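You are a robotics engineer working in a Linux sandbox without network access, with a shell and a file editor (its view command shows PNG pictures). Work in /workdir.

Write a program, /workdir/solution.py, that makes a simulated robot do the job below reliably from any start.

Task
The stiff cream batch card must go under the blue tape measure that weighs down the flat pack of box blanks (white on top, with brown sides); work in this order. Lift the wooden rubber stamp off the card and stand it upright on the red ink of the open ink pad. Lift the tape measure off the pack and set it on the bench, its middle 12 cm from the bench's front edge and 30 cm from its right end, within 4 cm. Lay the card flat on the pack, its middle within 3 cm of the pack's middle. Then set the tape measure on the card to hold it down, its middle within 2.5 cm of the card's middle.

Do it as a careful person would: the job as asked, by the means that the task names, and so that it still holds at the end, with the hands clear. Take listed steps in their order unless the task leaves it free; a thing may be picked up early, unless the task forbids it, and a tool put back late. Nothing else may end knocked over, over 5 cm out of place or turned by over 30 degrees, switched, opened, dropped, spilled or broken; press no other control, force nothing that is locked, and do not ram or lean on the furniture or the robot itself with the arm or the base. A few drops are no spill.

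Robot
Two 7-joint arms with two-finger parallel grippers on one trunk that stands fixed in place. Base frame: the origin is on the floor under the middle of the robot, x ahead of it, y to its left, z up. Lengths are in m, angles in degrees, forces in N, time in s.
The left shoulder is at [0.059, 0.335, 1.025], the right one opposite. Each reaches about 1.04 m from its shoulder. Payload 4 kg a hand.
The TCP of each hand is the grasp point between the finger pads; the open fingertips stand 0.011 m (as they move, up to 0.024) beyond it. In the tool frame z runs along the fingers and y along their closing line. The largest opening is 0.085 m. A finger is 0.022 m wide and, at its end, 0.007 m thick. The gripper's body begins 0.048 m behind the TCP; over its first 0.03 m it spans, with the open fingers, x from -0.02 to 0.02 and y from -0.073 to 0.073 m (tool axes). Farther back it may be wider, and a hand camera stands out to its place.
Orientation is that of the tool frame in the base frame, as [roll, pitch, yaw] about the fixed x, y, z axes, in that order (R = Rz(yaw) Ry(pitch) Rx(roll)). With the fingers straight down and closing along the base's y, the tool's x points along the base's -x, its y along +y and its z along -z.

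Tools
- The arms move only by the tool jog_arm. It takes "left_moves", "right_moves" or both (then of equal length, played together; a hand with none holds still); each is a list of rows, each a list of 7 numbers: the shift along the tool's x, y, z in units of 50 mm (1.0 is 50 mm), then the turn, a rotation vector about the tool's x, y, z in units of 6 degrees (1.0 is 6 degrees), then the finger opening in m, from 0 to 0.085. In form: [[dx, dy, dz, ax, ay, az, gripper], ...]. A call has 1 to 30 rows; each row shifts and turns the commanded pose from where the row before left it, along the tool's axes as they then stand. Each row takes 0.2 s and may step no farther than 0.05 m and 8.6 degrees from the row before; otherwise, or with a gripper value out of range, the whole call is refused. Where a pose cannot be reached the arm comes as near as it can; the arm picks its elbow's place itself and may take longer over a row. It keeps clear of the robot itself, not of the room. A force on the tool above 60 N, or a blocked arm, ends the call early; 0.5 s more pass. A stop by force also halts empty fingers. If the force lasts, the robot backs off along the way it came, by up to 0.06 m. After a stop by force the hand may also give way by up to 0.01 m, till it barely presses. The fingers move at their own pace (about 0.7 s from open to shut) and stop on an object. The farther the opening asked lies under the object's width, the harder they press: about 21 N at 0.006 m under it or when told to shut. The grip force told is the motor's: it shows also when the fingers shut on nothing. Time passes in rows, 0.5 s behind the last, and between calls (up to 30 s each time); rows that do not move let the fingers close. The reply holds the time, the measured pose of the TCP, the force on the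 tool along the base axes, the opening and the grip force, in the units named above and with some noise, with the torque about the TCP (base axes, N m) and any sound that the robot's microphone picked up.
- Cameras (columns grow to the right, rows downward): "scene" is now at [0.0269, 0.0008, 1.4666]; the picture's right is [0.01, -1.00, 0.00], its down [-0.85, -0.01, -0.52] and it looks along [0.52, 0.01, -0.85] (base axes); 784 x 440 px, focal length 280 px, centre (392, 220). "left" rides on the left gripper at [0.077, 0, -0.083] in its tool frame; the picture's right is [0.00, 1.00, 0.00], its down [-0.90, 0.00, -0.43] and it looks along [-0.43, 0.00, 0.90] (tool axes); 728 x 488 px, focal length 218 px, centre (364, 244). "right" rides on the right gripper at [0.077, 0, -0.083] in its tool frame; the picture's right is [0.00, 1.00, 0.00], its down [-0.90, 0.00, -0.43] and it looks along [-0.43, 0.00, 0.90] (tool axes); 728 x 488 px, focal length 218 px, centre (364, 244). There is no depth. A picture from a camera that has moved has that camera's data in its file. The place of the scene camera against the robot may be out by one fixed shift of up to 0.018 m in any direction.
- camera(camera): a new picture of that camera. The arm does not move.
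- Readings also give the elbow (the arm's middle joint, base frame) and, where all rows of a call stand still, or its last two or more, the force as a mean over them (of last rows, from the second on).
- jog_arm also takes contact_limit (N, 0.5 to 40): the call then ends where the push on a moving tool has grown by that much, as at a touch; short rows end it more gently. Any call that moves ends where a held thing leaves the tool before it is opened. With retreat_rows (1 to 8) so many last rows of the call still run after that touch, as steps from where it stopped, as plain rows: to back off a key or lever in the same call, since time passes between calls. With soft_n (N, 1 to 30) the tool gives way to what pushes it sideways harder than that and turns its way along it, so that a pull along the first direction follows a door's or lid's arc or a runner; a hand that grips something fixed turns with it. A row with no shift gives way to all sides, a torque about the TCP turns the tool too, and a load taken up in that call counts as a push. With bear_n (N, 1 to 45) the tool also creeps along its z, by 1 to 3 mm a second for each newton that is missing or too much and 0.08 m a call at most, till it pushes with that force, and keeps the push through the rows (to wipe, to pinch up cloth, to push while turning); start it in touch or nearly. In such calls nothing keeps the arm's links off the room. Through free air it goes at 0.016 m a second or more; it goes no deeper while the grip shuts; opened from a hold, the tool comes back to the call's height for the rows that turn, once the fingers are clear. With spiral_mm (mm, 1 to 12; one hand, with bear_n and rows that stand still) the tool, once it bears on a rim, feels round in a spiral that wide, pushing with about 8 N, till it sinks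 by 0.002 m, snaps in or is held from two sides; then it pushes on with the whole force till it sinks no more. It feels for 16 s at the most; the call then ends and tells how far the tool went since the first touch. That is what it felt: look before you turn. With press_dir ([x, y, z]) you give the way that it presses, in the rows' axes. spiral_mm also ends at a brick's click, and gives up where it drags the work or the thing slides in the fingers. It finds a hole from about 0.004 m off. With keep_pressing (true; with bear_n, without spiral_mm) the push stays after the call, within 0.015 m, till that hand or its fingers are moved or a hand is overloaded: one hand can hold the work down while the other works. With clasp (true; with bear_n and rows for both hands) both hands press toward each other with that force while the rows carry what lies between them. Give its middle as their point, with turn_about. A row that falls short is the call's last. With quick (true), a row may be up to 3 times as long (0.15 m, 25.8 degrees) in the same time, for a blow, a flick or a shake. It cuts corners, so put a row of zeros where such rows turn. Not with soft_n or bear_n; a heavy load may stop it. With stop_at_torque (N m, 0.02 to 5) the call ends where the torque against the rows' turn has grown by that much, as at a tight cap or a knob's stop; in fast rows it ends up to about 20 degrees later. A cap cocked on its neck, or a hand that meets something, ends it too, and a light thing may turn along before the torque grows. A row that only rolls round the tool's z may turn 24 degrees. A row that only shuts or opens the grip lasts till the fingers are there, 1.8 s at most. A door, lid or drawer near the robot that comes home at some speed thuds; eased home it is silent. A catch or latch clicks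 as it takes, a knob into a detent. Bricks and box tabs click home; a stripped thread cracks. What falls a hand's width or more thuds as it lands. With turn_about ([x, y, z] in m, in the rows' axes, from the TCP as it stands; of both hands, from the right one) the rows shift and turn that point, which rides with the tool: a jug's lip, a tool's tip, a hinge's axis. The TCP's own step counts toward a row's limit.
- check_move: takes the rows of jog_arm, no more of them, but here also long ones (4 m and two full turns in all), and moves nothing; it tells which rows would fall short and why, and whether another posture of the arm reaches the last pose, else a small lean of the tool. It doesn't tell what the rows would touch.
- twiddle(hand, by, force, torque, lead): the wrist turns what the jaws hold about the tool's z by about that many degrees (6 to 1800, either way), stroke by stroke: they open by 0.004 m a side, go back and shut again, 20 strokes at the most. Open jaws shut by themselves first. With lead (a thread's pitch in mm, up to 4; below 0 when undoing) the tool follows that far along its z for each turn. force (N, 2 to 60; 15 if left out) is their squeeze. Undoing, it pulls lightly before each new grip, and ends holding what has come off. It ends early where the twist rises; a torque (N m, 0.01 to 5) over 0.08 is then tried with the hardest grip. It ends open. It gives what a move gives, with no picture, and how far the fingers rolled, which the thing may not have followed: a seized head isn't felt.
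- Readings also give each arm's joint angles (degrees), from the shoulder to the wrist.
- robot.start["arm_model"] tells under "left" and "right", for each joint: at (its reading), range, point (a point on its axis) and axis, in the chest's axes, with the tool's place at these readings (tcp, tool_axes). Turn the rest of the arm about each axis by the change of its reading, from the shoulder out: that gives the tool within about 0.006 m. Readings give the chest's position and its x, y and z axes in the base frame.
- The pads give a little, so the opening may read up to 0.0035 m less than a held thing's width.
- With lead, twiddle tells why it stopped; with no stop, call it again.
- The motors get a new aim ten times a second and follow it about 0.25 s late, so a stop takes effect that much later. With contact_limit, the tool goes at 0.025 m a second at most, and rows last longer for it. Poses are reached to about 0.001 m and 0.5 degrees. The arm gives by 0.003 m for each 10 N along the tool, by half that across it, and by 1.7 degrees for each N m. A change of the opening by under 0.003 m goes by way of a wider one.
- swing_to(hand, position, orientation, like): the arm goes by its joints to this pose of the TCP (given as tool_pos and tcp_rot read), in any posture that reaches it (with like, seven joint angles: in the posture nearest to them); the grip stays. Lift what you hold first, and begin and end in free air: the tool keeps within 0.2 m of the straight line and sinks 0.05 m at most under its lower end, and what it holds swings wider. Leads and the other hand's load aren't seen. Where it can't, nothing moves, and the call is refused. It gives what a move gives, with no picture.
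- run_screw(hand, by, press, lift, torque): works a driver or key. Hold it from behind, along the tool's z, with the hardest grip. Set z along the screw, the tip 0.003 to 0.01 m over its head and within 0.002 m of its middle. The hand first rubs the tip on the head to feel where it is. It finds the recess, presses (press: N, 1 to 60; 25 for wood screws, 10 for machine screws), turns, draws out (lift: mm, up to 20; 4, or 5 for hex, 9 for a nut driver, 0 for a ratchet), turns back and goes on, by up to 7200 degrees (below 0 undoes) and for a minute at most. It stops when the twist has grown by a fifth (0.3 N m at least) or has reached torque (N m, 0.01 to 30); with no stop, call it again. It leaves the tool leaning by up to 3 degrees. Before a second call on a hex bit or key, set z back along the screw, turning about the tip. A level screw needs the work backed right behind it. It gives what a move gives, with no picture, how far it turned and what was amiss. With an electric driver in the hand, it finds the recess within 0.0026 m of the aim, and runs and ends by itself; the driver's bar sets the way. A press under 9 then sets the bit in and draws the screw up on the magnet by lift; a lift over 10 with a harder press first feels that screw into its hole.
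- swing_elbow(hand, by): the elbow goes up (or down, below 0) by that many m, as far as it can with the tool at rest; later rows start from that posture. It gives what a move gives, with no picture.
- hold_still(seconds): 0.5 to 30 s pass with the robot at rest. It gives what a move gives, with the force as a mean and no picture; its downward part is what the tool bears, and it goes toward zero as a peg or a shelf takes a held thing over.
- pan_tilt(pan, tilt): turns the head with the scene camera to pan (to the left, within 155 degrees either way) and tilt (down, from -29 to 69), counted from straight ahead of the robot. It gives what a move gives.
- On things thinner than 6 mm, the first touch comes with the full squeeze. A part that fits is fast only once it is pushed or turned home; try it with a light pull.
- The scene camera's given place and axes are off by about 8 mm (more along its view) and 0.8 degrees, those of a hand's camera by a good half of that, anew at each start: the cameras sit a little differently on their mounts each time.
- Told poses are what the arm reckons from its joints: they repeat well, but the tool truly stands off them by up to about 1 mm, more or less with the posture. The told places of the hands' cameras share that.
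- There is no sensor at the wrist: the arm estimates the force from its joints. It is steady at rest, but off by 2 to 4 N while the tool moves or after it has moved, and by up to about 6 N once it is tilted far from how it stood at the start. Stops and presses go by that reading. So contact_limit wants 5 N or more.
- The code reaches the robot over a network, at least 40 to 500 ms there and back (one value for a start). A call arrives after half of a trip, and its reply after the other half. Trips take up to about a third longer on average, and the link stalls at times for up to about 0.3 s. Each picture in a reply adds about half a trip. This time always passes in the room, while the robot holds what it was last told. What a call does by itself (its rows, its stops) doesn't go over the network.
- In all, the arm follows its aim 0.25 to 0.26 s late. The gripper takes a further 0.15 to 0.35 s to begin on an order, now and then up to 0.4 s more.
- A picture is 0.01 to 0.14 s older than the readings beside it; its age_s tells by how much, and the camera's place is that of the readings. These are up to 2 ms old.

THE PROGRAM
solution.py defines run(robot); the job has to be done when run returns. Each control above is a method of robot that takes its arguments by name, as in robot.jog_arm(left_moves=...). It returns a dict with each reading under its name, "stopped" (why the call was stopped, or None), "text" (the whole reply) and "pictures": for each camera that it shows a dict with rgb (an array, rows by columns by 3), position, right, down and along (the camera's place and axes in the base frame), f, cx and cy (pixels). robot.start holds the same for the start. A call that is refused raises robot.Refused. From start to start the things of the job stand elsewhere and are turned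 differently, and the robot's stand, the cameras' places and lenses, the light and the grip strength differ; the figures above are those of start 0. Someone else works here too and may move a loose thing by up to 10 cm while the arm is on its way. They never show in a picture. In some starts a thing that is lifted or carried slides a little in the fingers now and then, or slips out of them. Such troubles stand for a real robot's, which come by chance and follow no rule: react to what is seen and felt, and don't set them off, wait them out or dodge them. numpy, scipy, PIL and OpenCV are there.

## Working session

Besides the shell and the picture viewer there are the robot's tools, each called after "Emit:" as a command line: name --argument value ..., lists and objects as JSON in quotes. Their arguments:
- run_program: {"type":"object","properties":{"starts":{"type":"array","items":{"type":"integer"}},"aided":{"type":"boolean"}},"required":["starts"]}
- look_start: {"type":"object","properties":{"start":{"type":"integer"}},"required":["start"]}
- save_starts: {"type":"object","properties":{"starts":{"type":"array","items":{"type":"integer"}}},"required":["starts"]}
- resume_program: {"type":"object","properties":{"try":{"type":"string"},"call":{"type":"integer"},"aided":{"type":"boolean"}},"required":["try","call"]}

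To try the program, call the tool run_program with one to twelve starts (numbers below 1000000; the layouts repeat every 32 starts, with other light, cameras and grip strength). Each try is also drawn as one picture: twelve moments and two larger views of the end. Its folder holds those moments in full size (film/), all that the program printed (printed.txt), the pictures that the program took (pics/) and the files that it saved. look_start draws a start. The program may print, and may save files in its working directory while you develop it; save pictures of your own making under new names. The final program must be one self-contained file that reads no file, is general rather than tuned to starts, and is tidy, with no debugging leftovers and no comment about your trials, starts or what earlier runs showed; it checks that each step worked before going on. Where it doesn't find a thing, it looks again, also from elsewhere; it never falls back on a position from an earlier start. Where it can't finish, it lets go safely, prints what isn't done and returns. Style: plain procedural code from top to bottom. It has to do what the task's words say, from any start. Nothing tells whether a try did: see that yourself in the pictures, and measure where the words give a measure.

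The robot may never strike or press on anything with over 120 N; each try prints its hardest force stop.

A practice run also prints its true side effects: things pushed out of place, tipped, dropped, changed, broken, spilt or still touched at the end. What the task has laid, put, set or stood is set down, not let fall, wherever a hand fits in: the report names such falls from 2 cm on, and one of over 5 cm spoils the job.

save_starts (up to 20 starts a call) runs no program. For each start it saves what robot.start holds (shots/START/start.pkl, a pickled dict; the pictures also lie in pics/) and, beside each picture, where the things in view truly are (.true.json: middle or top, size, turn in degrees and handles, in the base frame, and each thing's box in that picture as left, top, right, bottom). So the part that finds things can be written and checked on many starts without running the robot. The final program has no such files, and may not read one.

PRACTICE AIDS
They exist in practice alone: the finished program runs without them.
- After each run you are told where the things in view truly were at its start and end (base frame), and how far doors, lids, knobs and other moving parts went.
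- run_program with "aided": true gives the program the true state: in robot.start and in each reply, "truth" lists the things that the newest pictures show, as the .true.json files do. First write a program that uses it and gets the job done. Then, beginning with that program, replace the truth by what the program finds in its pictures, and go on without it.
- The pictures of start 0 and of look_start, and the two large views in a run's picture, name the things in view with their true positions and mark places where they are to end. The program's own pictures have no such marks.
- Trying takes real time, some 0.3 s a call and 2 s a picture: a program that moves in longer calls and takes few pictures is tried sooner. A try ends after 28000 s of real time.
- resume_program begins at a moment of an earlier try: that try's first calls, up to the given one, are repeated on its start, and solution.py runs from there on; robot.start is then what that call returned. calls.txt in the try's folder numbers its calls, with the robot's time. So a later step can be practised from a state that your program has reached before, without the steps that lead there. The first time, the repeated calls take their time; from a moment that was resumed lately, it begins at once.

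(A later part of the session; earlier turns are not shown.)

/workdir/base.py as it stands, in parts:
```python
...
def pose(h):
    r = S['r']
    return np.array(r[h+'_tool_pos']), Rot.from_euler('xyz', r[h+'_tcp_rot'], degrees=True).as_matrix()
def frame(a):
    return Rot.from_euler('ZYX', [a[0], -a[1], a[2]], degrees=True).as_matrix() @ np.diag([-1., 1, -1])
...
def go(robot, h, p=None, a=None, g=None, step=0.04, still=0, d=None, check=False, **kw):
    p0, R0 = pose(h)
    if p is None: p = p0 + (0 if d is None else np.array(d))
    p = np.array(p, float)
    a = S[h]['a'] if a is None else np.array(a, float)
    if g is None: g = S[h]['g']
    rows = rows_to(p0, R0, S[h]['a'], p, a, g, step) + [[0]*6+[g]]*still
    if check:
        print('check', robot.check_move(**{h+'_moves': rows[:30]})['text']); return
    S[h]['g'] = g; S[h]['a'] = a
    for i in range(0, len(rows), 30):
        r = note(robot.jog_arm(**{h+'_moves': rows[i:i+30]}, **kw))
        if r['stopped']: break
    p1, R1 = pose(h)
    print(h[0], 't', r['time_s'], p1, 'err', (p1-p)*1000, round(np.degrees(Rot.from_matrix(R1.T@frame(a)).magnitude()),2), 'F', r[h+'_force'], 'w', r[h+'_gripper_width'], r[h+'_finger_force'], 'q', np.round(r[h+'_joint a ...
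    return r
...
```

View /workdir/view/m.png

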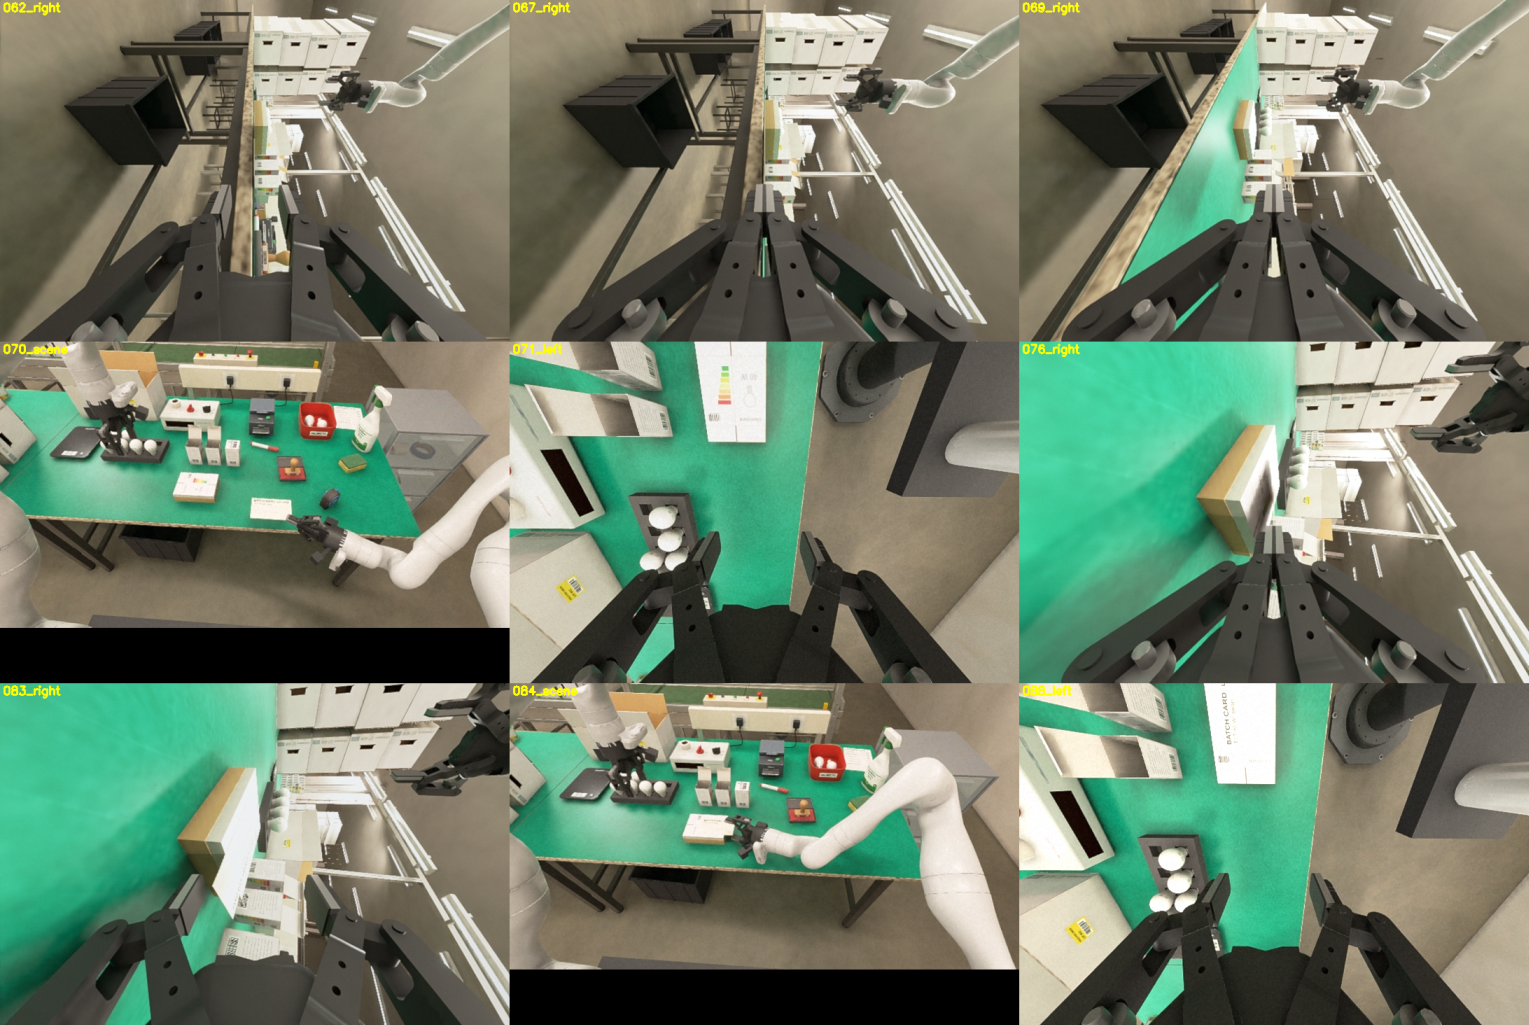

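```bash
cd /workdir; python3 -c "
import cv2,numpy as np
P='runs/007_start1/pics/'
a=cv2.imread(P+'088_left.png')[0:170,240:420]
b=cv2.imread(P+'071_left.png')[0:170,230:410]
c=cv2.imread(P+'084_scene.png')[185:270,250:340]
r=lambda a,k: cv2.resize(a,None,fx=k,fy=k,interpolation=cv2.INTER_CUBIC)
m=np.hstack([r(a,3),r(b,3),r(c,6)])
m2=np.clip((m.astype(int)-205)*5,0,255).astype(np.uint8)
cv2.imwrite('view/z.png',np.vstack([m,m2]))
"
```

```text
(no output)
```

View /workdir/view/z.png

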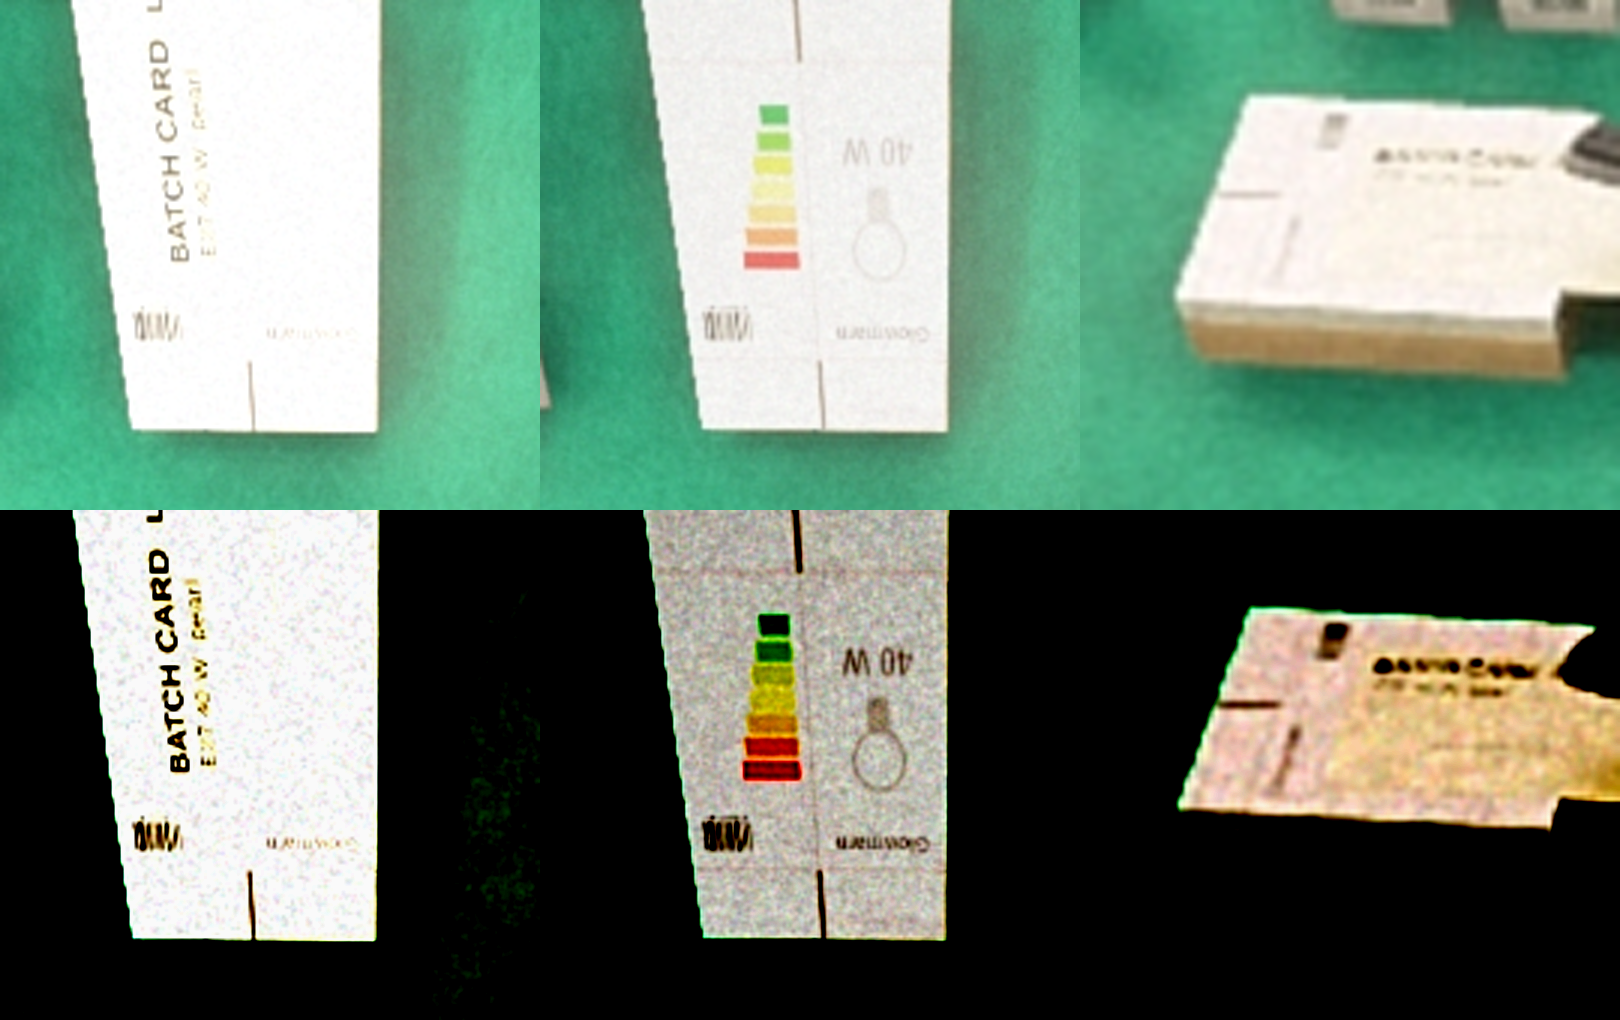

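```bash
cd /workdir; cat > util.py <<'E'
import json,cv2,numpy as np
def load(f):
    p={k:(np.array(v) if isinstance(v,list) else v) for k,v in json.load(open(f[:-4]+'.json')).items()}
    p['rgb']=cv2.imread(f)[:,:,::-1].copy(); return p
def proj(p,X):
    d=np.asarray(X,float)-p['position']; z=d@p['along']
    return np.stack([p['cx']+p['f']*(d@p['right'])/z,p['cy']+p['f']*(d@p['down'])/z],-1)
def truths(s):
    T={}
    for c in ['scene','left','right']:
        for t in json.load(open(f'shots/{s}/pics/000_{c}.true.json'))['things']: T.setdefault(t['name'],t)
    return T
def planeview(p,o,a,b,n=300,res=0.0004):
    i,j=np.mgrid[:n,:n]; X=np.array(o)+((j-n/2)*res)[...,None]*np.array(a)+((n/2-i)*res)[...,None]*np.array(b)
    uv=proj(p,X).astype(np.float32); im=cv2.remap(p['rgb'][:,:,::-1],uv[...,0],uv[...,1],cv2.INTER_CUBIC)
    for k in range(0,n,25):
        im[k,::4]=(255,0,255); im[::4,k]=(255,0,255)
    return im
E
python3 -c "
from util import *
a=load('runs/003_start1/pics/014_right.png'); b=load('runs/006_start1/pics/056_right.png'); c=load('runs/003_start1/pics/009_left.png')
d=load('shots/9/pics/000_left.png'); e=load('shots/15/pics/000_left.png'); f=load('runs/007_start1/pics/083_right.png');g=load('runs/006_start1/pics/029_left.png')
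ims=[planeview(a,[0.54,-0.03,0.82],[0,-1,0],[0,0,1]),planeview(a,[0.524,-0.03,0.82],[0,-1,0],[0,0,1]),planeview(e,[0.634,0.21,0.853],[0,-1,0],[0,0,1]),planeview(load('shots/1/pics/000_scene.png'),[0.584,0.21,0.853],[0,-1,0],[0,0,1]),planeview(load('runs/003_start1/pics/007_right.png'),[0.584,0.21,0.853],[0,-1,0],[0,0,1]),planeview(g,[0.6,0.21,0.87],[0,-1,0],[1,0,0])]
cv2.imwrite('view/z.png',cv2.resize(np.vstack([np.hstack(ims[:3]),np.hstack(ims[3:])]),None,fx=1.5,fy=1.5))
"
```

```text
(no output)
```

View /workdir/view/z.png

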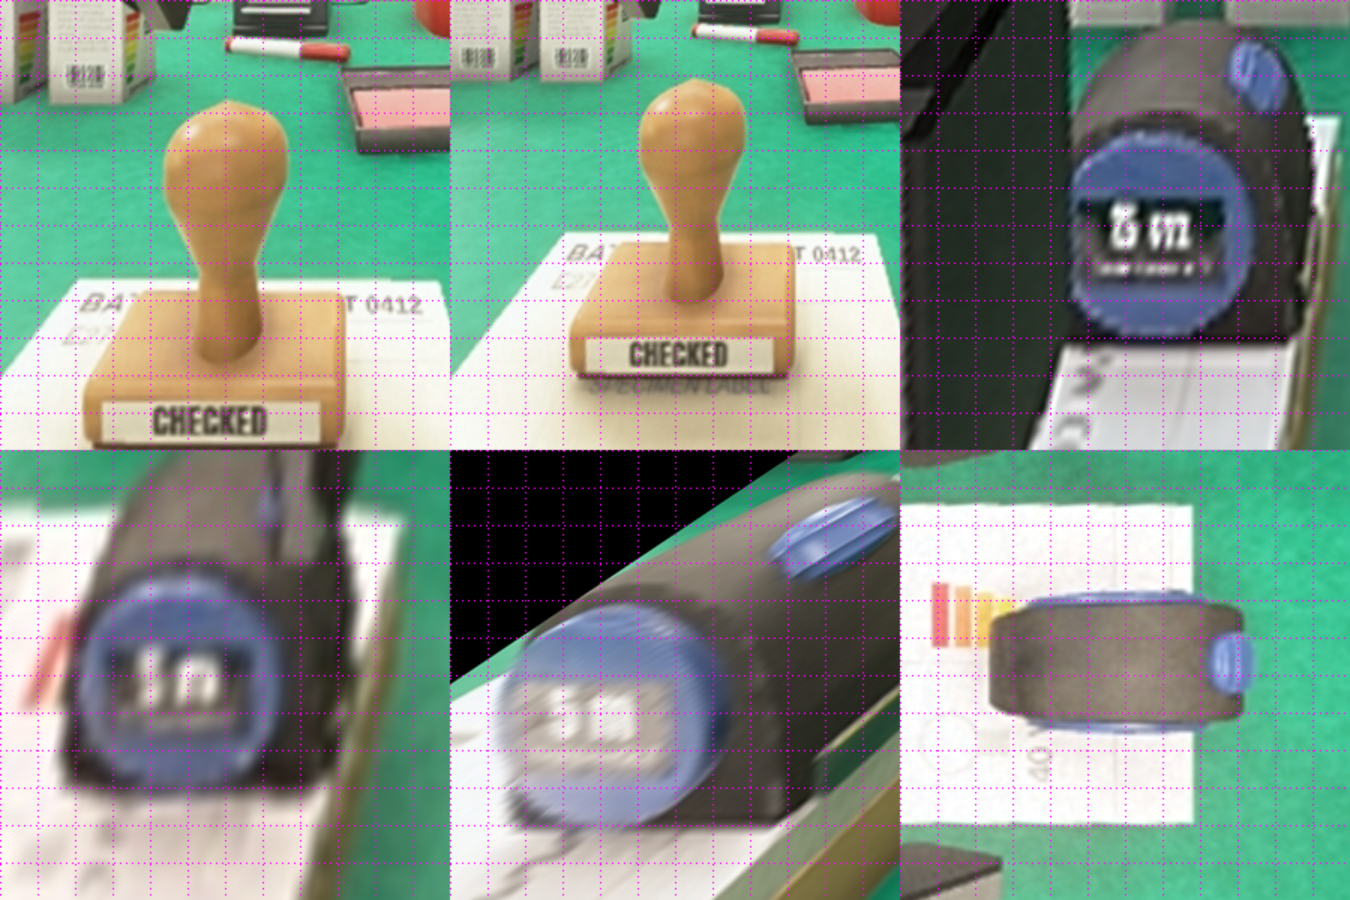

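```bash
cd /workdir; cat > cols.py <<'E'
from util import *
import collections
D=collections.defaultdict(list)
for s in range(32):
    T=truths(s); c=np.array(T['batch card']['centre']); pk=np.array(T['pack of box blanks']['centre']); tp=np.array(T['tape measure']['centre']); pad=np.array(T['pad']['top'])
    pts={'green':[c+[-0.06,y,0] for y in np.arange(-0.4,0.6,0.05)],'card':[c+[-0.027,y,0] for y in(-0.045,0.045)],'packtop':[pk+[-0.04,0.04,0.02]],
     'packside':[pk+[-0.0555,y,-0.008] for y in(-0.03,0.03)],'knob':[c+[0,0,0.062]],'ink':[pad],'blue':[tp+[-0.016,0.002,0.019]],'case':[tp+[0,0.005,0.033]],'floor':[c+[-0.16,y,0] for y in (-0.3,0.1)]}
    for cam in('left','right'):
        p=load(f'shots/{s}/pics/000_{cam}.png'); im=cv2.blur(p['rgb'],(2,2))
        for k,v in pts.items():
            for u in proj(p,v):
                if 5<u[0]<720 and 5<u[1] and (u[1]<268 or (abs(u[0]-364)<70 and u[1]<380)): D[k].append(im[int(u[1]),int(u[0])])
for k,v in D.items():
    v=np.array(v,np.uint8); h=cv2.cvtColor(v[None].astype(np.float32)/255,cv2.COLOR_RGB2HSV)[0]
    if k=='ink': h[:,0]=(h[:,0]+180)%360-180
    P=[0,5,25,50,75,95,100]
    print(k,len(v),'\n  H',np.percentile(h[:,0],P).round(),' S',np.percentile(h[:,1],P).round(2),' V',np.percentile(h[:,2],P).round(2))
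E
python3 cols.py; python3 - <<'E'
import cv2,numpy as np
ims=[]
for s in range(0,32,2):
    a=cv2.imread(f'/workdir/shots/{s}/pics/000_{"left" if s%4 else "right"}.png')[170:400,130:600]
    ims.append(cv2.resize(a,None,fx=0.8,fy=0.8,interpolation=cv2.INTER_AREA))
cv2.imwrite('/workdir/view/z.png',np.vstack([np.hstack(ims[i:i+4]) for i in range(0,16,4)]))
E
```

```text
green 1248 
  H [148. 155. 157. 159. 161. 163. 170.]  S [0.38 0.53 0.64 0.69 0.77 0.83 0.88]  V [0.52 0.59 0.66 0.71 0.77 0.88 1.  ]
packtop 35 
  H [  0.   0.   0.  28. 110. 229. 300.]  S [0.   0.   0.   0.01 0.04 0.08 0.13]  V [0.8  0.84 0.94 0.98 1.   1.   1.  ]
packside 88 
  H [ 34.  35.  37.  39.  51. 135. 148.]  S [0.27 0.28 0.35 0.42 0.45 0.48 0.53]  V [0.44 0.49 0.56 0.63 0.68 0.85 0.91]
blue 33 
  H [210. 214. 219. 220. 222. 226. 246.]  S [0.09 0.11 0.29 0.4  0.45 0.48 0.49]  V [0.38 0.42 0.53 0.59 0.64 0.78 0.83]
case 32 
  H [25. 26. 29. 32. 33. 38. 40.]  S [0.06 0.09 0.14 0.15 0.19 0.23 0.25]  V [0.41 0.44 0.5  0.54 0.57 0.67 0.68]
floor 126 
  H [29. 33. 36. 39. 44. 54. 77.]  S [0.14 0.17 0.23 0.25 0.28 0.32 0.37]  V [0.21 0.28 0.36 0.45 0.5  0.62 0.73]
card 115 
  H [  0.   0.  33.  48.  65. 185. 300.]  S [0.   0.   0.01 0.04 0.06 0.1  0.43]  V [0.71 0.87 0.94 0.99 1.   1.   1.  ]
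ink 31 
  H [3. 3. 4. 5. 5. 6. 8.]  S [0.38 0.43 0.51 0.56 0.6  0.63 0.64]  V [0.73 0.78 0.85 0.91 0.95 1.   1.  ]
knob 21 
  H [30. 30. 33. 35. 38. 39. 45.]  S [0.31 0.35 0.42 0.46 0.52 0.54 0.56]  V [0.78 0.78 0.83 0.89 0.95 1.   1.  ]
```

View /workdir/view/z.png

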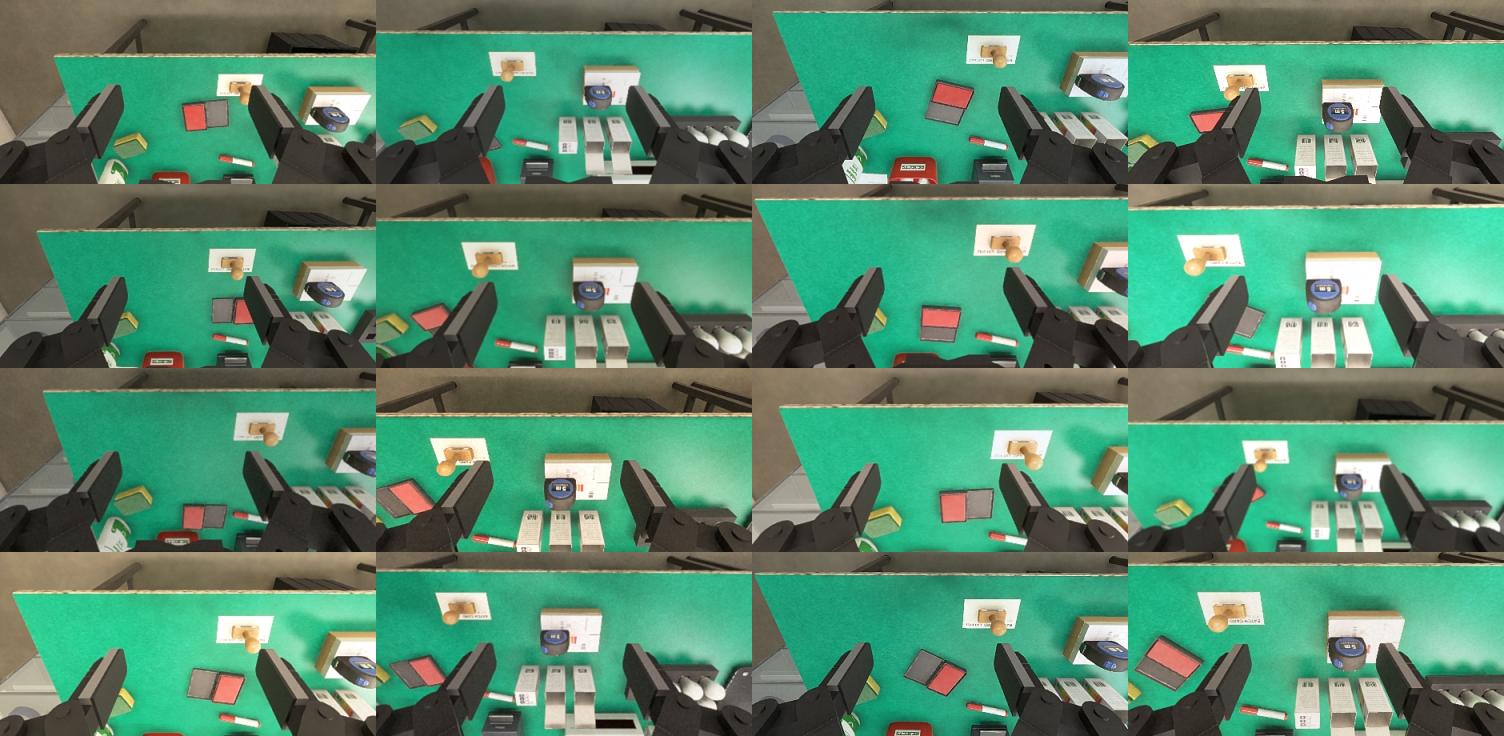

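```bash
cd /workdir; mkdir -p src; cat > src/a_head.py <<'E'
"""Put the batch card under the tape measure that weighs down the pack of box blanks.

The two hand cameras find the things by fitting their outlines to the colours in the pictures.
The card is too thin to take from above, so it is pushed over the bench's edge and pinched there.
Lengths are in m and angles in degrees. A hand's attitude is (yaw, pitch, roll): all zero with
the fingers down and closing along y; pitch leans them towards the yaw's heading.
"""
import cv2
import numpy as np
from scipy.optimize import least_squares
from scipy.spatial.transform import Rotation

# The things: length, width, height.
SIZE = {
    "stamp": (0.062, 0.032, 0.078),
    "ink": (0.096, 0.058, 0.014),
    "tape": (0.070, 0.032, 0.067),
    "card": (0.127, 0.076, 0.0006),
    "pack": (0.151, 0.111, 0.040),
}
KNOB_HEIGHT = 0.062
USUAL_BENCH_HEIGHT = 0.78           # only the first guess; the cameras measure it
TAPE_SPOT = (0.12, 0.30)            # from the bench's front edge and from its right end

# The robot.
HANDS = ("left", "right")
SIDE = {"left": 1, "right": -1}
OTHER = {"left": "right", "right": "left"}
SHOULDER = {"left": np.array([0.059, 0.335, 1.025]), "right": np.array([0.059, -0.335, 1.025])}
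HAND_LENGTH = 0.31                  # from the wrist joint to the TCP
ARM_REACH = 0.72                    # from the shoulder to the wrist joint
FINGER_HALF_WIDTH = 0.011
FINGERS_DOWN = np.diag([-1.0, 1.0, -1.0])
UP = np.array([0.0, 0.0, 1.0])


# ---------------------------------------------------------------- geometry

def heading(yaw):
    return np.array([np.cos(np.radians(yaw)), np.sin(np.radians(yaw)), 0.0])


def turned(yaw):
    return np.column_stack([heading(yaw), heading(yaw + 90), UP])


def wrap(angle, period=360):
    return (angle + period / 2) % period - period / 2


def tool_axes(attitude):
    yaw, pitch, roll = attitude
    return Rotation.from_euler("ZYX", [yaw, -pitch, roll], degrees=True).as_matrix() @ FINGERS_DOWN


def attitude_of(axes, near_yaw):
    yaw, pitch, roll = Rotation.from_matrix(axes @ FINGERS_DOWN).as_euler("ZYX", degrees=True)
    return np.array([near_yaw + wrap(yaw - near_yaw), -pitch, roll])


def in_frame(frame, point):
    """A point in the axes of a thing or of the bench; both have an origin "at" and a "yaw"."""
    return (point - frame["at"]) @ turned(frame["yaw"])


def from_frame(frame, point):
    return frame["at"] + np.asarray(point, float) @ turned(frame["yaw"]).T


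def distance(a, b):
    return float(np.linalg.norm((a - b)[:2]))


def slab(length, width, low, high):
    return np.array([[x * length / 2, y * width / 2, z] for z in (high, low)
                     for x, y in ((1, 1), (-1, 1), (-1, -1), (1, -1))])


def lathed(*profile):
    return np.array([radius * heading(a) + z * UP for z, radius in profile for a in range(0, 360, 30)])


def tape_case():
    length, width, height = SIZE["tape"]
    rim = [(length / 2 * c, height / 2 * (1 + s)) for c, s, _ in map(heading, range(0, 360, 20))]
    rim += [(0.031, 0.0), (-0.031, 0.0)]
    return np.array([[x, y, z] for x, z in rim for y in (0.001 - width / 2, width / 2 - 0.001)])


# Each thing as convex parts, standing on the origin with its length along x.
PARTS = {
    "stamp": [slab(0.061, 0.031, 0.001, 0.018),
              lathed((0.018, 0.008), (0.038, 0.0075)),
              lathed((0.038, 0.0075), (0.056, 0.015), (0.063, 0.0165), (0.071, 0.014), (0.077, 0.006))],
    "ink": [slab(*SIZE["ink"][:2], SIZE["ink"][2], SIZE["ink"][2])],
    "tape": [tape_case()],
    "card": [slab(*SIZE["card"][:2], 0.0, SIZE["card"][2])],
    "pack": [slab(*SIZE["pack"][:2], 0.0, SIZE["pack"][2])],
}


def placed(thing, points):
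    """Points of the upright thing where it is now. A lying thing has its top towards its -y."""
    points = np.asarray(points, float)
    if thing["lying"]:
        _, width, height = SIZE[thing["name"]]
        points = points[..., [0, 2, 1]] * [1, -1, 1] + [0, height / 2, width / 2]
    return from_frame(thing, points)


def extent(thing):
    length, width, height = SIZE[thing["name"]]
    return np.array([length, height, width] if thing["lying"] else [length, width, height])


def top_of(thing):
    return thing["at"][2] + extent(thing)[2]


def is_over(thing, point, margin=0.0):
    return bool(np.all(np.abs(in_frame(thing, point))[:2] <= extent(thing)[:2] / 2 + margin))


E
cat > src/b_see.py <<'E'
# ---------------------------------------------------------------- pictures

def to_pixels(view, points):
    ahead = (points - view["eye"]) @ view["axes"].T
    return view["centre"] + view["f"] * ahead[..., :2] / np.maximum(ahead[..., 2:], 1e-3)


def sample(view, image, points):
    """What an image of this view holds at a grid of points in the room; zero outside the picture."""
    pixels = np.clip(to_pixels(view, points), -9, 9999).astype(np.float32)
    return cv2.remap(image.astype(np.float32), pixels, None, cv2.INTER_LINEAR)


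def grid_of(frame, xs, ys, z=0.0):
    return from_frame(frame, np.stack(np.broadcast_arrays(xs[:, None], ys[None, :], z), -1))


def colours(rgb, level):
    """Masks of the colours that matter; level is how bright the bench's green is."""
    hue, tint, bright = cv2.split(cv2.cvtColor(np.float32(rgb / 255), cv2.COLOR_RGB2HSV))
    lit = bright > 0.45 * level
    masks = {
        "green": (hue > 125) & (hue < 185) & (tint > 0.25) & lit,
        "white": (tint < 0.25) & (bright > min(1.02 * level, 0.85)),
        "wood": (hue > 18) & (hue < 55) & (tint > 0.27) & (bright > 0.6 * level),
        "red": ((hue < 16) | (hue > 340)) & (tint > 0.2) & lit,
        "blue": (hue > 200) & (hue < 250) & (tint > 0.25) & lit,
    }
    masks["dark"] = ~np.any(list(masks.values()), axis=0) & ((tint < 0.35) | ~lit)
    return masks


def evidence(name, masks):
    """For each pixel 1 where it speaks for the thing, -1 where against, 0 where it may hide it."""
    green, white, wood, red, blue, dark = (masks[c] for c in ("green", "white", "wood", "red", "blue", "dark"))
    own, hiding = {
        "stamp": (wood, dark),
        "ink": (red, wood),
        "tape": (blue | dark, np.zeros_like(red)),
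        "card": (white, wood),
        "pack": (~(green | blue | dark), blue | dark),
    }[name]
    return np.where(own, 1, np.where(hiding, 0, -1)).astype(np.float32)


def unhidden(view, hand, readings):
    """The pixels that neither the camera's own fingers nor the other arm cover."""
    rows, columns = view["rgb"].shape[:2]
    seen = np.ones((rows, columns), np.uint8)
    gap = 965 * readings[hand + "_gripper_width"]
    tips = 4 + gap / 6
    finger = np.array([(gap - 16, tips), (gap + 32, tips), (gap + 70, 56), (gap + 150, 60), (columns, 400),
                       (0, 400), (0, 120), (gap - 16, 120)])
    for side in (1, -1):
        cv2.fillPoly(seen, [np.int32(view["centre"] + finger * [side, 1])], 0)
    tcp, axes = tool_pose(readings, OTHER[hand])
    wrist = tcp - HAND_LENGTH * axes[:, 2]
    balls = [(tcp + axes @ ball[:3], ball[3]) for ball in hand_balls(readings[OTHER[hand] + "_gripper_width"])]
    balls += [(point, 0.05) for point in np.linspace(wrist, readings[OTHER[hand] + "_elbow"], 9)]
    for point, radius in balls:
        depth = (point - view["eye"]) @ view["axes"][2]
        if depth > 0.05:
            size = view["f"] * (radius + 0.004) * np.linalg.norm(point - view["eye"]) / depth ** 2
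            cv2.circle(seen, np.int32(to_pixels(view, point)).tolist(), int(size), 0, -1)
    return seen.astype(np.float32)


def mounted(view, error):
    """The view with its camera shifted and turned by the error of its mount."""
    eye, axes = view["told"]
    return dict(view, eye=eye + error[:3] @ axes, axes=Rotation.from_rotvec(error[3:]).as_matrix() @ axes)


def view_of(job, hand, picture):
    view = {"hand": hand, "rgb": picture["rgb"], "f": picture["f"],
            "centre": np.array([picture["cx"], picture["cy"]]) - 0.5,
            "told": (np.array(picture["position"]), np.array([picture[a] for a in ("right", "down", "along")]))}
    view = mounted(view, job["mount"][hand])
    green = colours(view["rgb"], 0.6)["green"]
    view["level"] = np.median(view["rgb"][green, 1]) / 255 if green.any() else 0.7
    view["masks"] = colours(cv2.GaussianBlur(view["rgb"], (0, 0), 0.7), view["level"])
    view["seen"] = unhidden(view, hand, job["readings"])
    return view


def take_view(job, hand):
    return view_of(job, hand, job["robot"].camera(camera=hand)["pictures"][hand])


# ---------------------------------------------------------------- finding things

def cut_out(view, thing):
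    """An enlarged piece of the view around the thing, or None if the thing is out of the picture."""
    pixels = to_pixels(view, placed(thing, np.vstack(PARTS[thing["name"]])))
    low, high = pixels.min(0), pixels.max(0)
    span = (high - low).max()
    if span > 600 or np.any(high < 0) or np.any(low > view["rgb"].shape[1::-1]):
        return None
    zoom = 130 / span
    corner = (low + high) / 2 - span
    warp = np.column_stack([np.eye(2), -corner]) * zoom
    rgb = cv2.warpAffine(cv2.GaussianBlur(view["rgb"], (0, 0), 0.5), warp, (260, 260))
    seen = cv2.warpAffine(view["seen"], warp, (260, 260))
    masks = colours(rgb, view["level"])
    says = evidence(thing["name"], masks) * seen
    return dict(view, centre=(view["centre"] - corner) * zoom, f=view["f"] * zoom, masks=masks, seen=seen,
                says=says, soft=cv2.GaussianBlur(says, (0, 0), 1.5), weight=1 / np.sqrt(zoom))


def silhouette(piece, parts):
    mask = np.zeros(piece["seen"].shape, np.uint8)
    for part in parts:
        pixels = np.int32(np.clip(to_pixels(piece, part), -999, 1999) * 16)
        cv2.fillConvexPoly(mask, cv2.convexHull(pixels), 255, cv2.LINE_AA, 4)
    return mask


def parts_of(thing):
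    return [placed(thing, part) for part in PARTS[thing["name"]]]


def overlap(pieces, thing):
    parts = parts_of(thing)
    return sum(piece["weight"] * np.vdot(piece["soft"], silhouette(piece, parts)) for piece in pieces)


def likeness(pieces, thing):
    """How well the thing's outline is filled with its colours, less how far these go on around it."""
    inside = area = around = ring_area = whole = blue = 0.0
    for piece in pieces:
        mask = silhouette(piece, parts_of(thing))
        away = cv2.distanceTransform(np.uint8(mask < 128), cv2.DIST_L2, 3)
        body, ring = away == 0, (away > 4) & (away < 12)
        inside += piece["says"][body].sum()
        area += piece["seen"][body].sum()
        blue += (piece["masks"]["blue"] * piece["seen"])[body].sum()
        around += np.maximum(piece["says"][ring], 0).sum()
        ring_area += piece["seen"][ring].sum()
        whole = max(whole, piece["seen"][body].mean() if body.any() else 0.0)
    if whole < 0.55 or (thing["name"] == "tape" and blue < 0.02 * area):
        return 0.0
    return inside / area - around / max(ring_area, 1.0)


def fit(views, thing, any_yaw=False, any_height=False):
    """The thing moved to where its outline best covers its colours, with its "likeness" there."""
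    pieces = [piece for piece in (cut_out(view, thing) for view in views) if piece]
    if any_yaw:
        turns = range(0, 360 if thing["lying"] else 180, 15)
        thing = max((dict(thing, yaw=float(yaw)) for yaw in turns), key=lambda t: overlap(pieces, t))
    shifts = [heading(a) for a in range(0, 360, 45)]
    if any_height:
        sight = views[0]["eye"] - thing["at"]
        shifts += [sign * 2 * sight / np.linalg.norm(sight) for sign in (1, -1)]
    best = overlap(pieces, thing)
    for step in (0.008, 0.004, 0.002, 0.001, 0.0005, 0.00025):
        turn = np.degrees(2 * step / SIZE[thing["name"]][0])
        for _ in range(8):
            tries = [dict(thing, at=thing["at"] + step * shift) for shift in shifts]
            tries += [dict(thing, yaw=thing["yaw"] + sign * turn) for sign in (1, -1)]
            scores = [overlap(pieces, t) for t in tries]
            if max(scores) <= best:
                break
            best, thing = max(scores), tries[int(np.argmax(scores))]
    return dict(thing, likeness=likeness(pieces, thing))


def likely_places(views, bench, name, height):
    """Places on the bench where a patch of about the thing's size and colour shows at this height."""
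    cell = 0.004
    points = grid_of(bench, np.arange(-0.06, 0.56, cell), np.arange(0.0, 1.25, cell), height)
    own = seen = 0.0
    for view in views:
        says = evidence(name, view["masks"]) > 0
        if name == "tape":
            says = says * 0.5 + view["masks"]["blue"]
        own = own + sample(view, says * view["seen"], points)
        seen = seen + sample(view, view["seen"], points)
    own = own / np.maximum(seen, 1.0)
    size = np.sqrt(SIZE[name][0] * SIZE[name][1]) / cell
    patch = cv2.GaussianBlur(own, (0, 0), 0.3 * size) - cv2.GaussianBlur(own, (0, 0), 0.6 * size)
    patch[:int(0.06 / cell)] = 0
    peaks = np.argwhere((patch == cv2.dilate(patch, np.ones((9, 9)))) & (patch > 0.06))
    return [points[i, j] for i, j in sorted(peaks, key=lambda p: -patch[p[0], p[1]])[:6]]


def supports(job, name):
    """What the thing may rest on besides the bench."""
    names = {"stamp": ("ink", "pack"), "tape": ("pack", "ink")}.get(name, ())
    return [job["things"][n] for n in names if n in job["things"]]


def search(job, views, name):
    """The likeliest of all the places and ways in which the thing may rest."""
    bench = job["bench"]
    best = {"likeness": 0.0}
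    for support in [None] + supports(job, name):
        floor = top_of(support) if support else bench["at"][2]
        middle = floor - bench["at"][2] + SIZE[name][2] * (0.3 if name == "stamp" else 0.7)
        for place in likely_places(views, bench, name, middle):
            if support and not is_over(support, place, 0.03):
                continue
            for lying in (False, True) if name in ("stamp", "tape") else (False,):
                guess = {"name": name, "at": np.array([*place[:2], floor]), "yaw": 0.0, "lying": lying}
                thing = fit(views, guess, any_yaw=True)
                if thing["likeness"] > 0.2:
                    thing = fit(views, thing, any_yaw=True)
                under = [s for s in supports(job, name) if is_over(s, thing["at"], 0.004)]
                rests = bool(under) == bool(support) and in_frame(bench, thing["at"])[0] > 0
                if rests and thing["likeness"] > best["likeness"]:
                    best = thing
    return best


def edge_line(inside, seen, across, along):
    """The straight edge where the green begins in the columns of a grid: its offset and slope."""
    solid = cv2.erode(np.uint8(inside > 0.5), np.ones((6, 1), np.uint8), anchor=(0, 0))
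    first = solid.argmax(0)
    columns = np.flatnonzero((first > 4) & (seen[first - 4, np.arange(len(along))] > 0.99))
    if len(columns) < 20:
        return None
    places, offsets = along[columns], across[first[columns]] - (across[1] - across[0]) / 2
    slopes = np.linspace(-0.3, 0.3, 121)
    misses = offsets - slopes[:, None] * places
    misses = np.abs(misses - np.median(misses, axis=1, keepdims=True))
    straight = misses[np.argmax((misses < 0.003).sum(1))] < 0.004
    return np.polyfit(places[straight], offsets[straight], 1)[::-1] if straight.sum() >= 20 else None


def find_bench(views, height):
    """The frame of the bench's top: origin at the front right corner, x to the back, y to the left."""
    xs, ys = np.arange(0.25, 0.95, 0.0015), np.arange(-0.95, 0.6, 0.0015)
    points = grid_of({"at": height * UP, "yaw": 0.0}, xs, ys)
    seen = sum(sample(view, view["seen"], points) for view in views)
    green = sum(sample(view, view["masks"]["green"] * view["seen"], points) for view in views) / np.maximum(seen, 1)
    front = edge_line(green, seen, xs, ys)
    if front is None:
        return None
    near = (xs > front[0] + 0.01) & (xs < front[0] + 0.22)
    end = edge_line(green[near].T, seen[near].T, ys, xs[near])
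    if end is None:
        return None
    x = (front[0] + front[1] * end[0]) / (1 - front[1] * end[1])
    return {"at": np.array([x, end[0] + end[1] * x, height]), "yaw": -np.degrees(np.arctan(front[1]))}


def tool_pose(readings, hand):
    axes = Rotation.from_euler("xyz", readings[hand + "_tcp_rot"], degrees=True).as_matrix()
    return np.array(readings[hand + "_tool_pos"]), axes


def hand_balls(opening):
    """Balls that cover the fingers, gripper, camera and wrist: x, y, z in the tool frame and radius."""
    balls = [(0, side * y, z, radius) for side in (1, -1) for y, z, radius in
             ((opening / 2 + 0.004, 0.010, 0.012), (opening / 2 + 0.010, -0.020, 0.017), (0.052, -0.062, 0.023))]
    balls += [(0, 0, z, 0.046) for z in (-0.095, -0.15, -0.2, -0.25, -0.3)]
    return np.array(balls + [(0.077, 0, -0.085, 0.03), (0.045, 0, -0.155, 0.045)])


E
cat > t1.py <<'E'
import pickle,time,sys
from util import truths
exec(open('src/a_head.py').read()+open('src/b_see.py').read())
np.set_printoptions(precision=1,suppress=True,linewidth=200)
N={'card':'batch card','pack':'pack of box blanks','ink':'pad','stamp':'rubber stamp','tape':'tape measure'}
for s in range(0,32,2):
    d=pickle.load(open(f'shots/{s}/start.pkl','rb')); T=truths(s); t0=time.time()
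    job={'mount':{h:np.zeros(6) for h in HANDS},'readings':d,'things':{}}
    V=[view_of(job,h,d['pictures'][h]) for h in HANDS]
    b=find_bench(V,0.78); c=np.array(T['batch card']['centre'])
    line=f"{s} bench {(b['at']-c+[0.09,0.52,0])[:2]*1000} {b['yaw']:.1f} " if b else 'nobench'
    job['bench']=b
    for n in N:
        t=search(job,V,n); tr=T[N[n]]
        if t['likeness']>0.3: job['things'][n]=t
        if 'at' in t: line+=f"|{n} {t['likeness']:.2f} {np.round((t['at']-tr.get('centre',tr.get('top')))[:2]*1000).astype(int)} {wrap(t['yaw']-tr['yaw']+(90 if n=='pack' else 0),180):.0f}{'L' if t['lying'] else ''}"
        else: line+=f'|{n} none'
    print(line,round(time.time()-t0,1))
E
python3 t1.py
```

```text
0 bench [-6.6  1.3] -0.2 |card 0.53 [ 59 300] -15|pack 0.78 [0 1] 0|ink 0.67 [-8 -1] 0|stamp 0.31 [ -18 -549] -36L|tape 0.78 [ 2 -1] 4 1.3
2 bench [ -4.5 -13.9] 0.1 |card 0.97 [-2  1] 0|pack 0.65 [-3  7] -3|ink none|stamp none|tape 0.60 [-9 -5] -4 1.2
4 bench [ 3.3 -1.1] -0.3 |card 0.60 [306 144] 80|pack 0.70 [262 422] 10|ink 0.84 [-4 -1] 5|stamp 0.44 [ 2 -1] -2|tape 0.16 [46  4] -41L 1.1
6 bench [-0.6 -0.1] 0.2 |card 0.83 [1 4] 0|pack 0.68 [ 1 10] -0|ink 0.64 [-2  5] 0|stamp 0.42 [ -90 -524] -15L|tape 0.68 [-4  0] 0 1.3
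8 bench [-4.3 -0.4] 0.1 |card 0.65 [-6 -2] 0|pack 0.71 [-3  2] 0|ink 0.66 [-8  3] -2|stamp 0.81 [-2 -2] -2|tape 0.82 [-5  1] -0 1.5
10 bench [ 0.2 -6.5] -0.1 |card 0.57 [ 3 -2] -0|pack 0.62 [4 4] 2|ink 0.84 [-6 -3] -1|stamp 0.60 [2 0] 9|tape 0.67 [5 1] 12 1.5
12 bench [-9.4  8.8] -0.9 |card 0.73 [318 683] 5|pack 0.66 [ 7 -1] 0|ink 0.84 [-18   4] -0|stamp 0.72 [-3  2] -5|tape 0.49 [-4 -3] 0 1.6
14 bench [-1.7  4.7] 0.1 |card 0.59 [275 343] -84|pack 0.69 [ 1 -1] 0|ink 0.85 [-8 -4] 3|stamp 0.54 [ 4 -6] 1|tape 0.82 [ 2 -1] 5 1.2
16 bench [-2.4 -6.4] -0.2 |card 0.56 [-2 -6] -2|pack 0.62 [2 2] -1|ink 0.72 [-15  -6] -1|stamp 0.42 [8 0] -31|tape 0.61 [2 3] -1 1.3
18 bench [0.7 4.5] -0.0 |card 0.60 [4 2] 0|pack 0.73 [ 5 -4] 0|ink 0.68 [-1  4] 0|stamp 0.13 [ -41 -547] 71L|tape 0.71 [ 6 -6] 2 1.4
20 bench [6.9 0.8] 0.3 |card 0.39 [ 55 310] -12|pack 0.68 [ 1 -1] -1|ink 0.68 [1 1] 2|stamp 0.13 [  -2 -547] 66L|tape 0.73 [16  4] -83L 1.2
22 bench [-4.1  4.2] -0.2 |card 0.62 [-1  1] -1|pack 0.47 [3 3] 0|ink 0.93 [-12  -9] -0|stamp 0.14 [ 100 -508] 11L|tape 0.76 [-1  3] -4 1.2
24 bench [0.7 4.2] -0.1 |card 0.89 [5 5] 0|pack 0.67 [ 6 12] 0|ink 0.77 [4 7] -0|stamp 0.18 [  17 -549] 68L|tape 0.74 [4 2] 1 1.4
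26 bench [4.7 1.9] 0.3 |card 0.58 [318 129] 85|pack 0.62 [ 0 -2] 1|ink 0.57 [0 4] 1|stamp 0.44 [ 0 -2] 3|tape 0.67 [-1 -4] -2 1.4
28 bench [-3.4  1.9] -0.1 |card 0.62 [0 2] 0|pack 0.64 [0 3] 0|ink 0.86 [-5 -2] 0|stamp 0.68 [4 2] -6|tape 0.61 [-3 -1] -5 1.2
30 bench [-4.1 -5.2] -0.1 |card 0.69 [ 0 -4] 0|pack 0.64 [1 3] 0|ink 0.77 [-2 -7] 1|stamp 0.76 [ 2 -6] 7|tape 0.70 [-1 -4] 7 1.3
```

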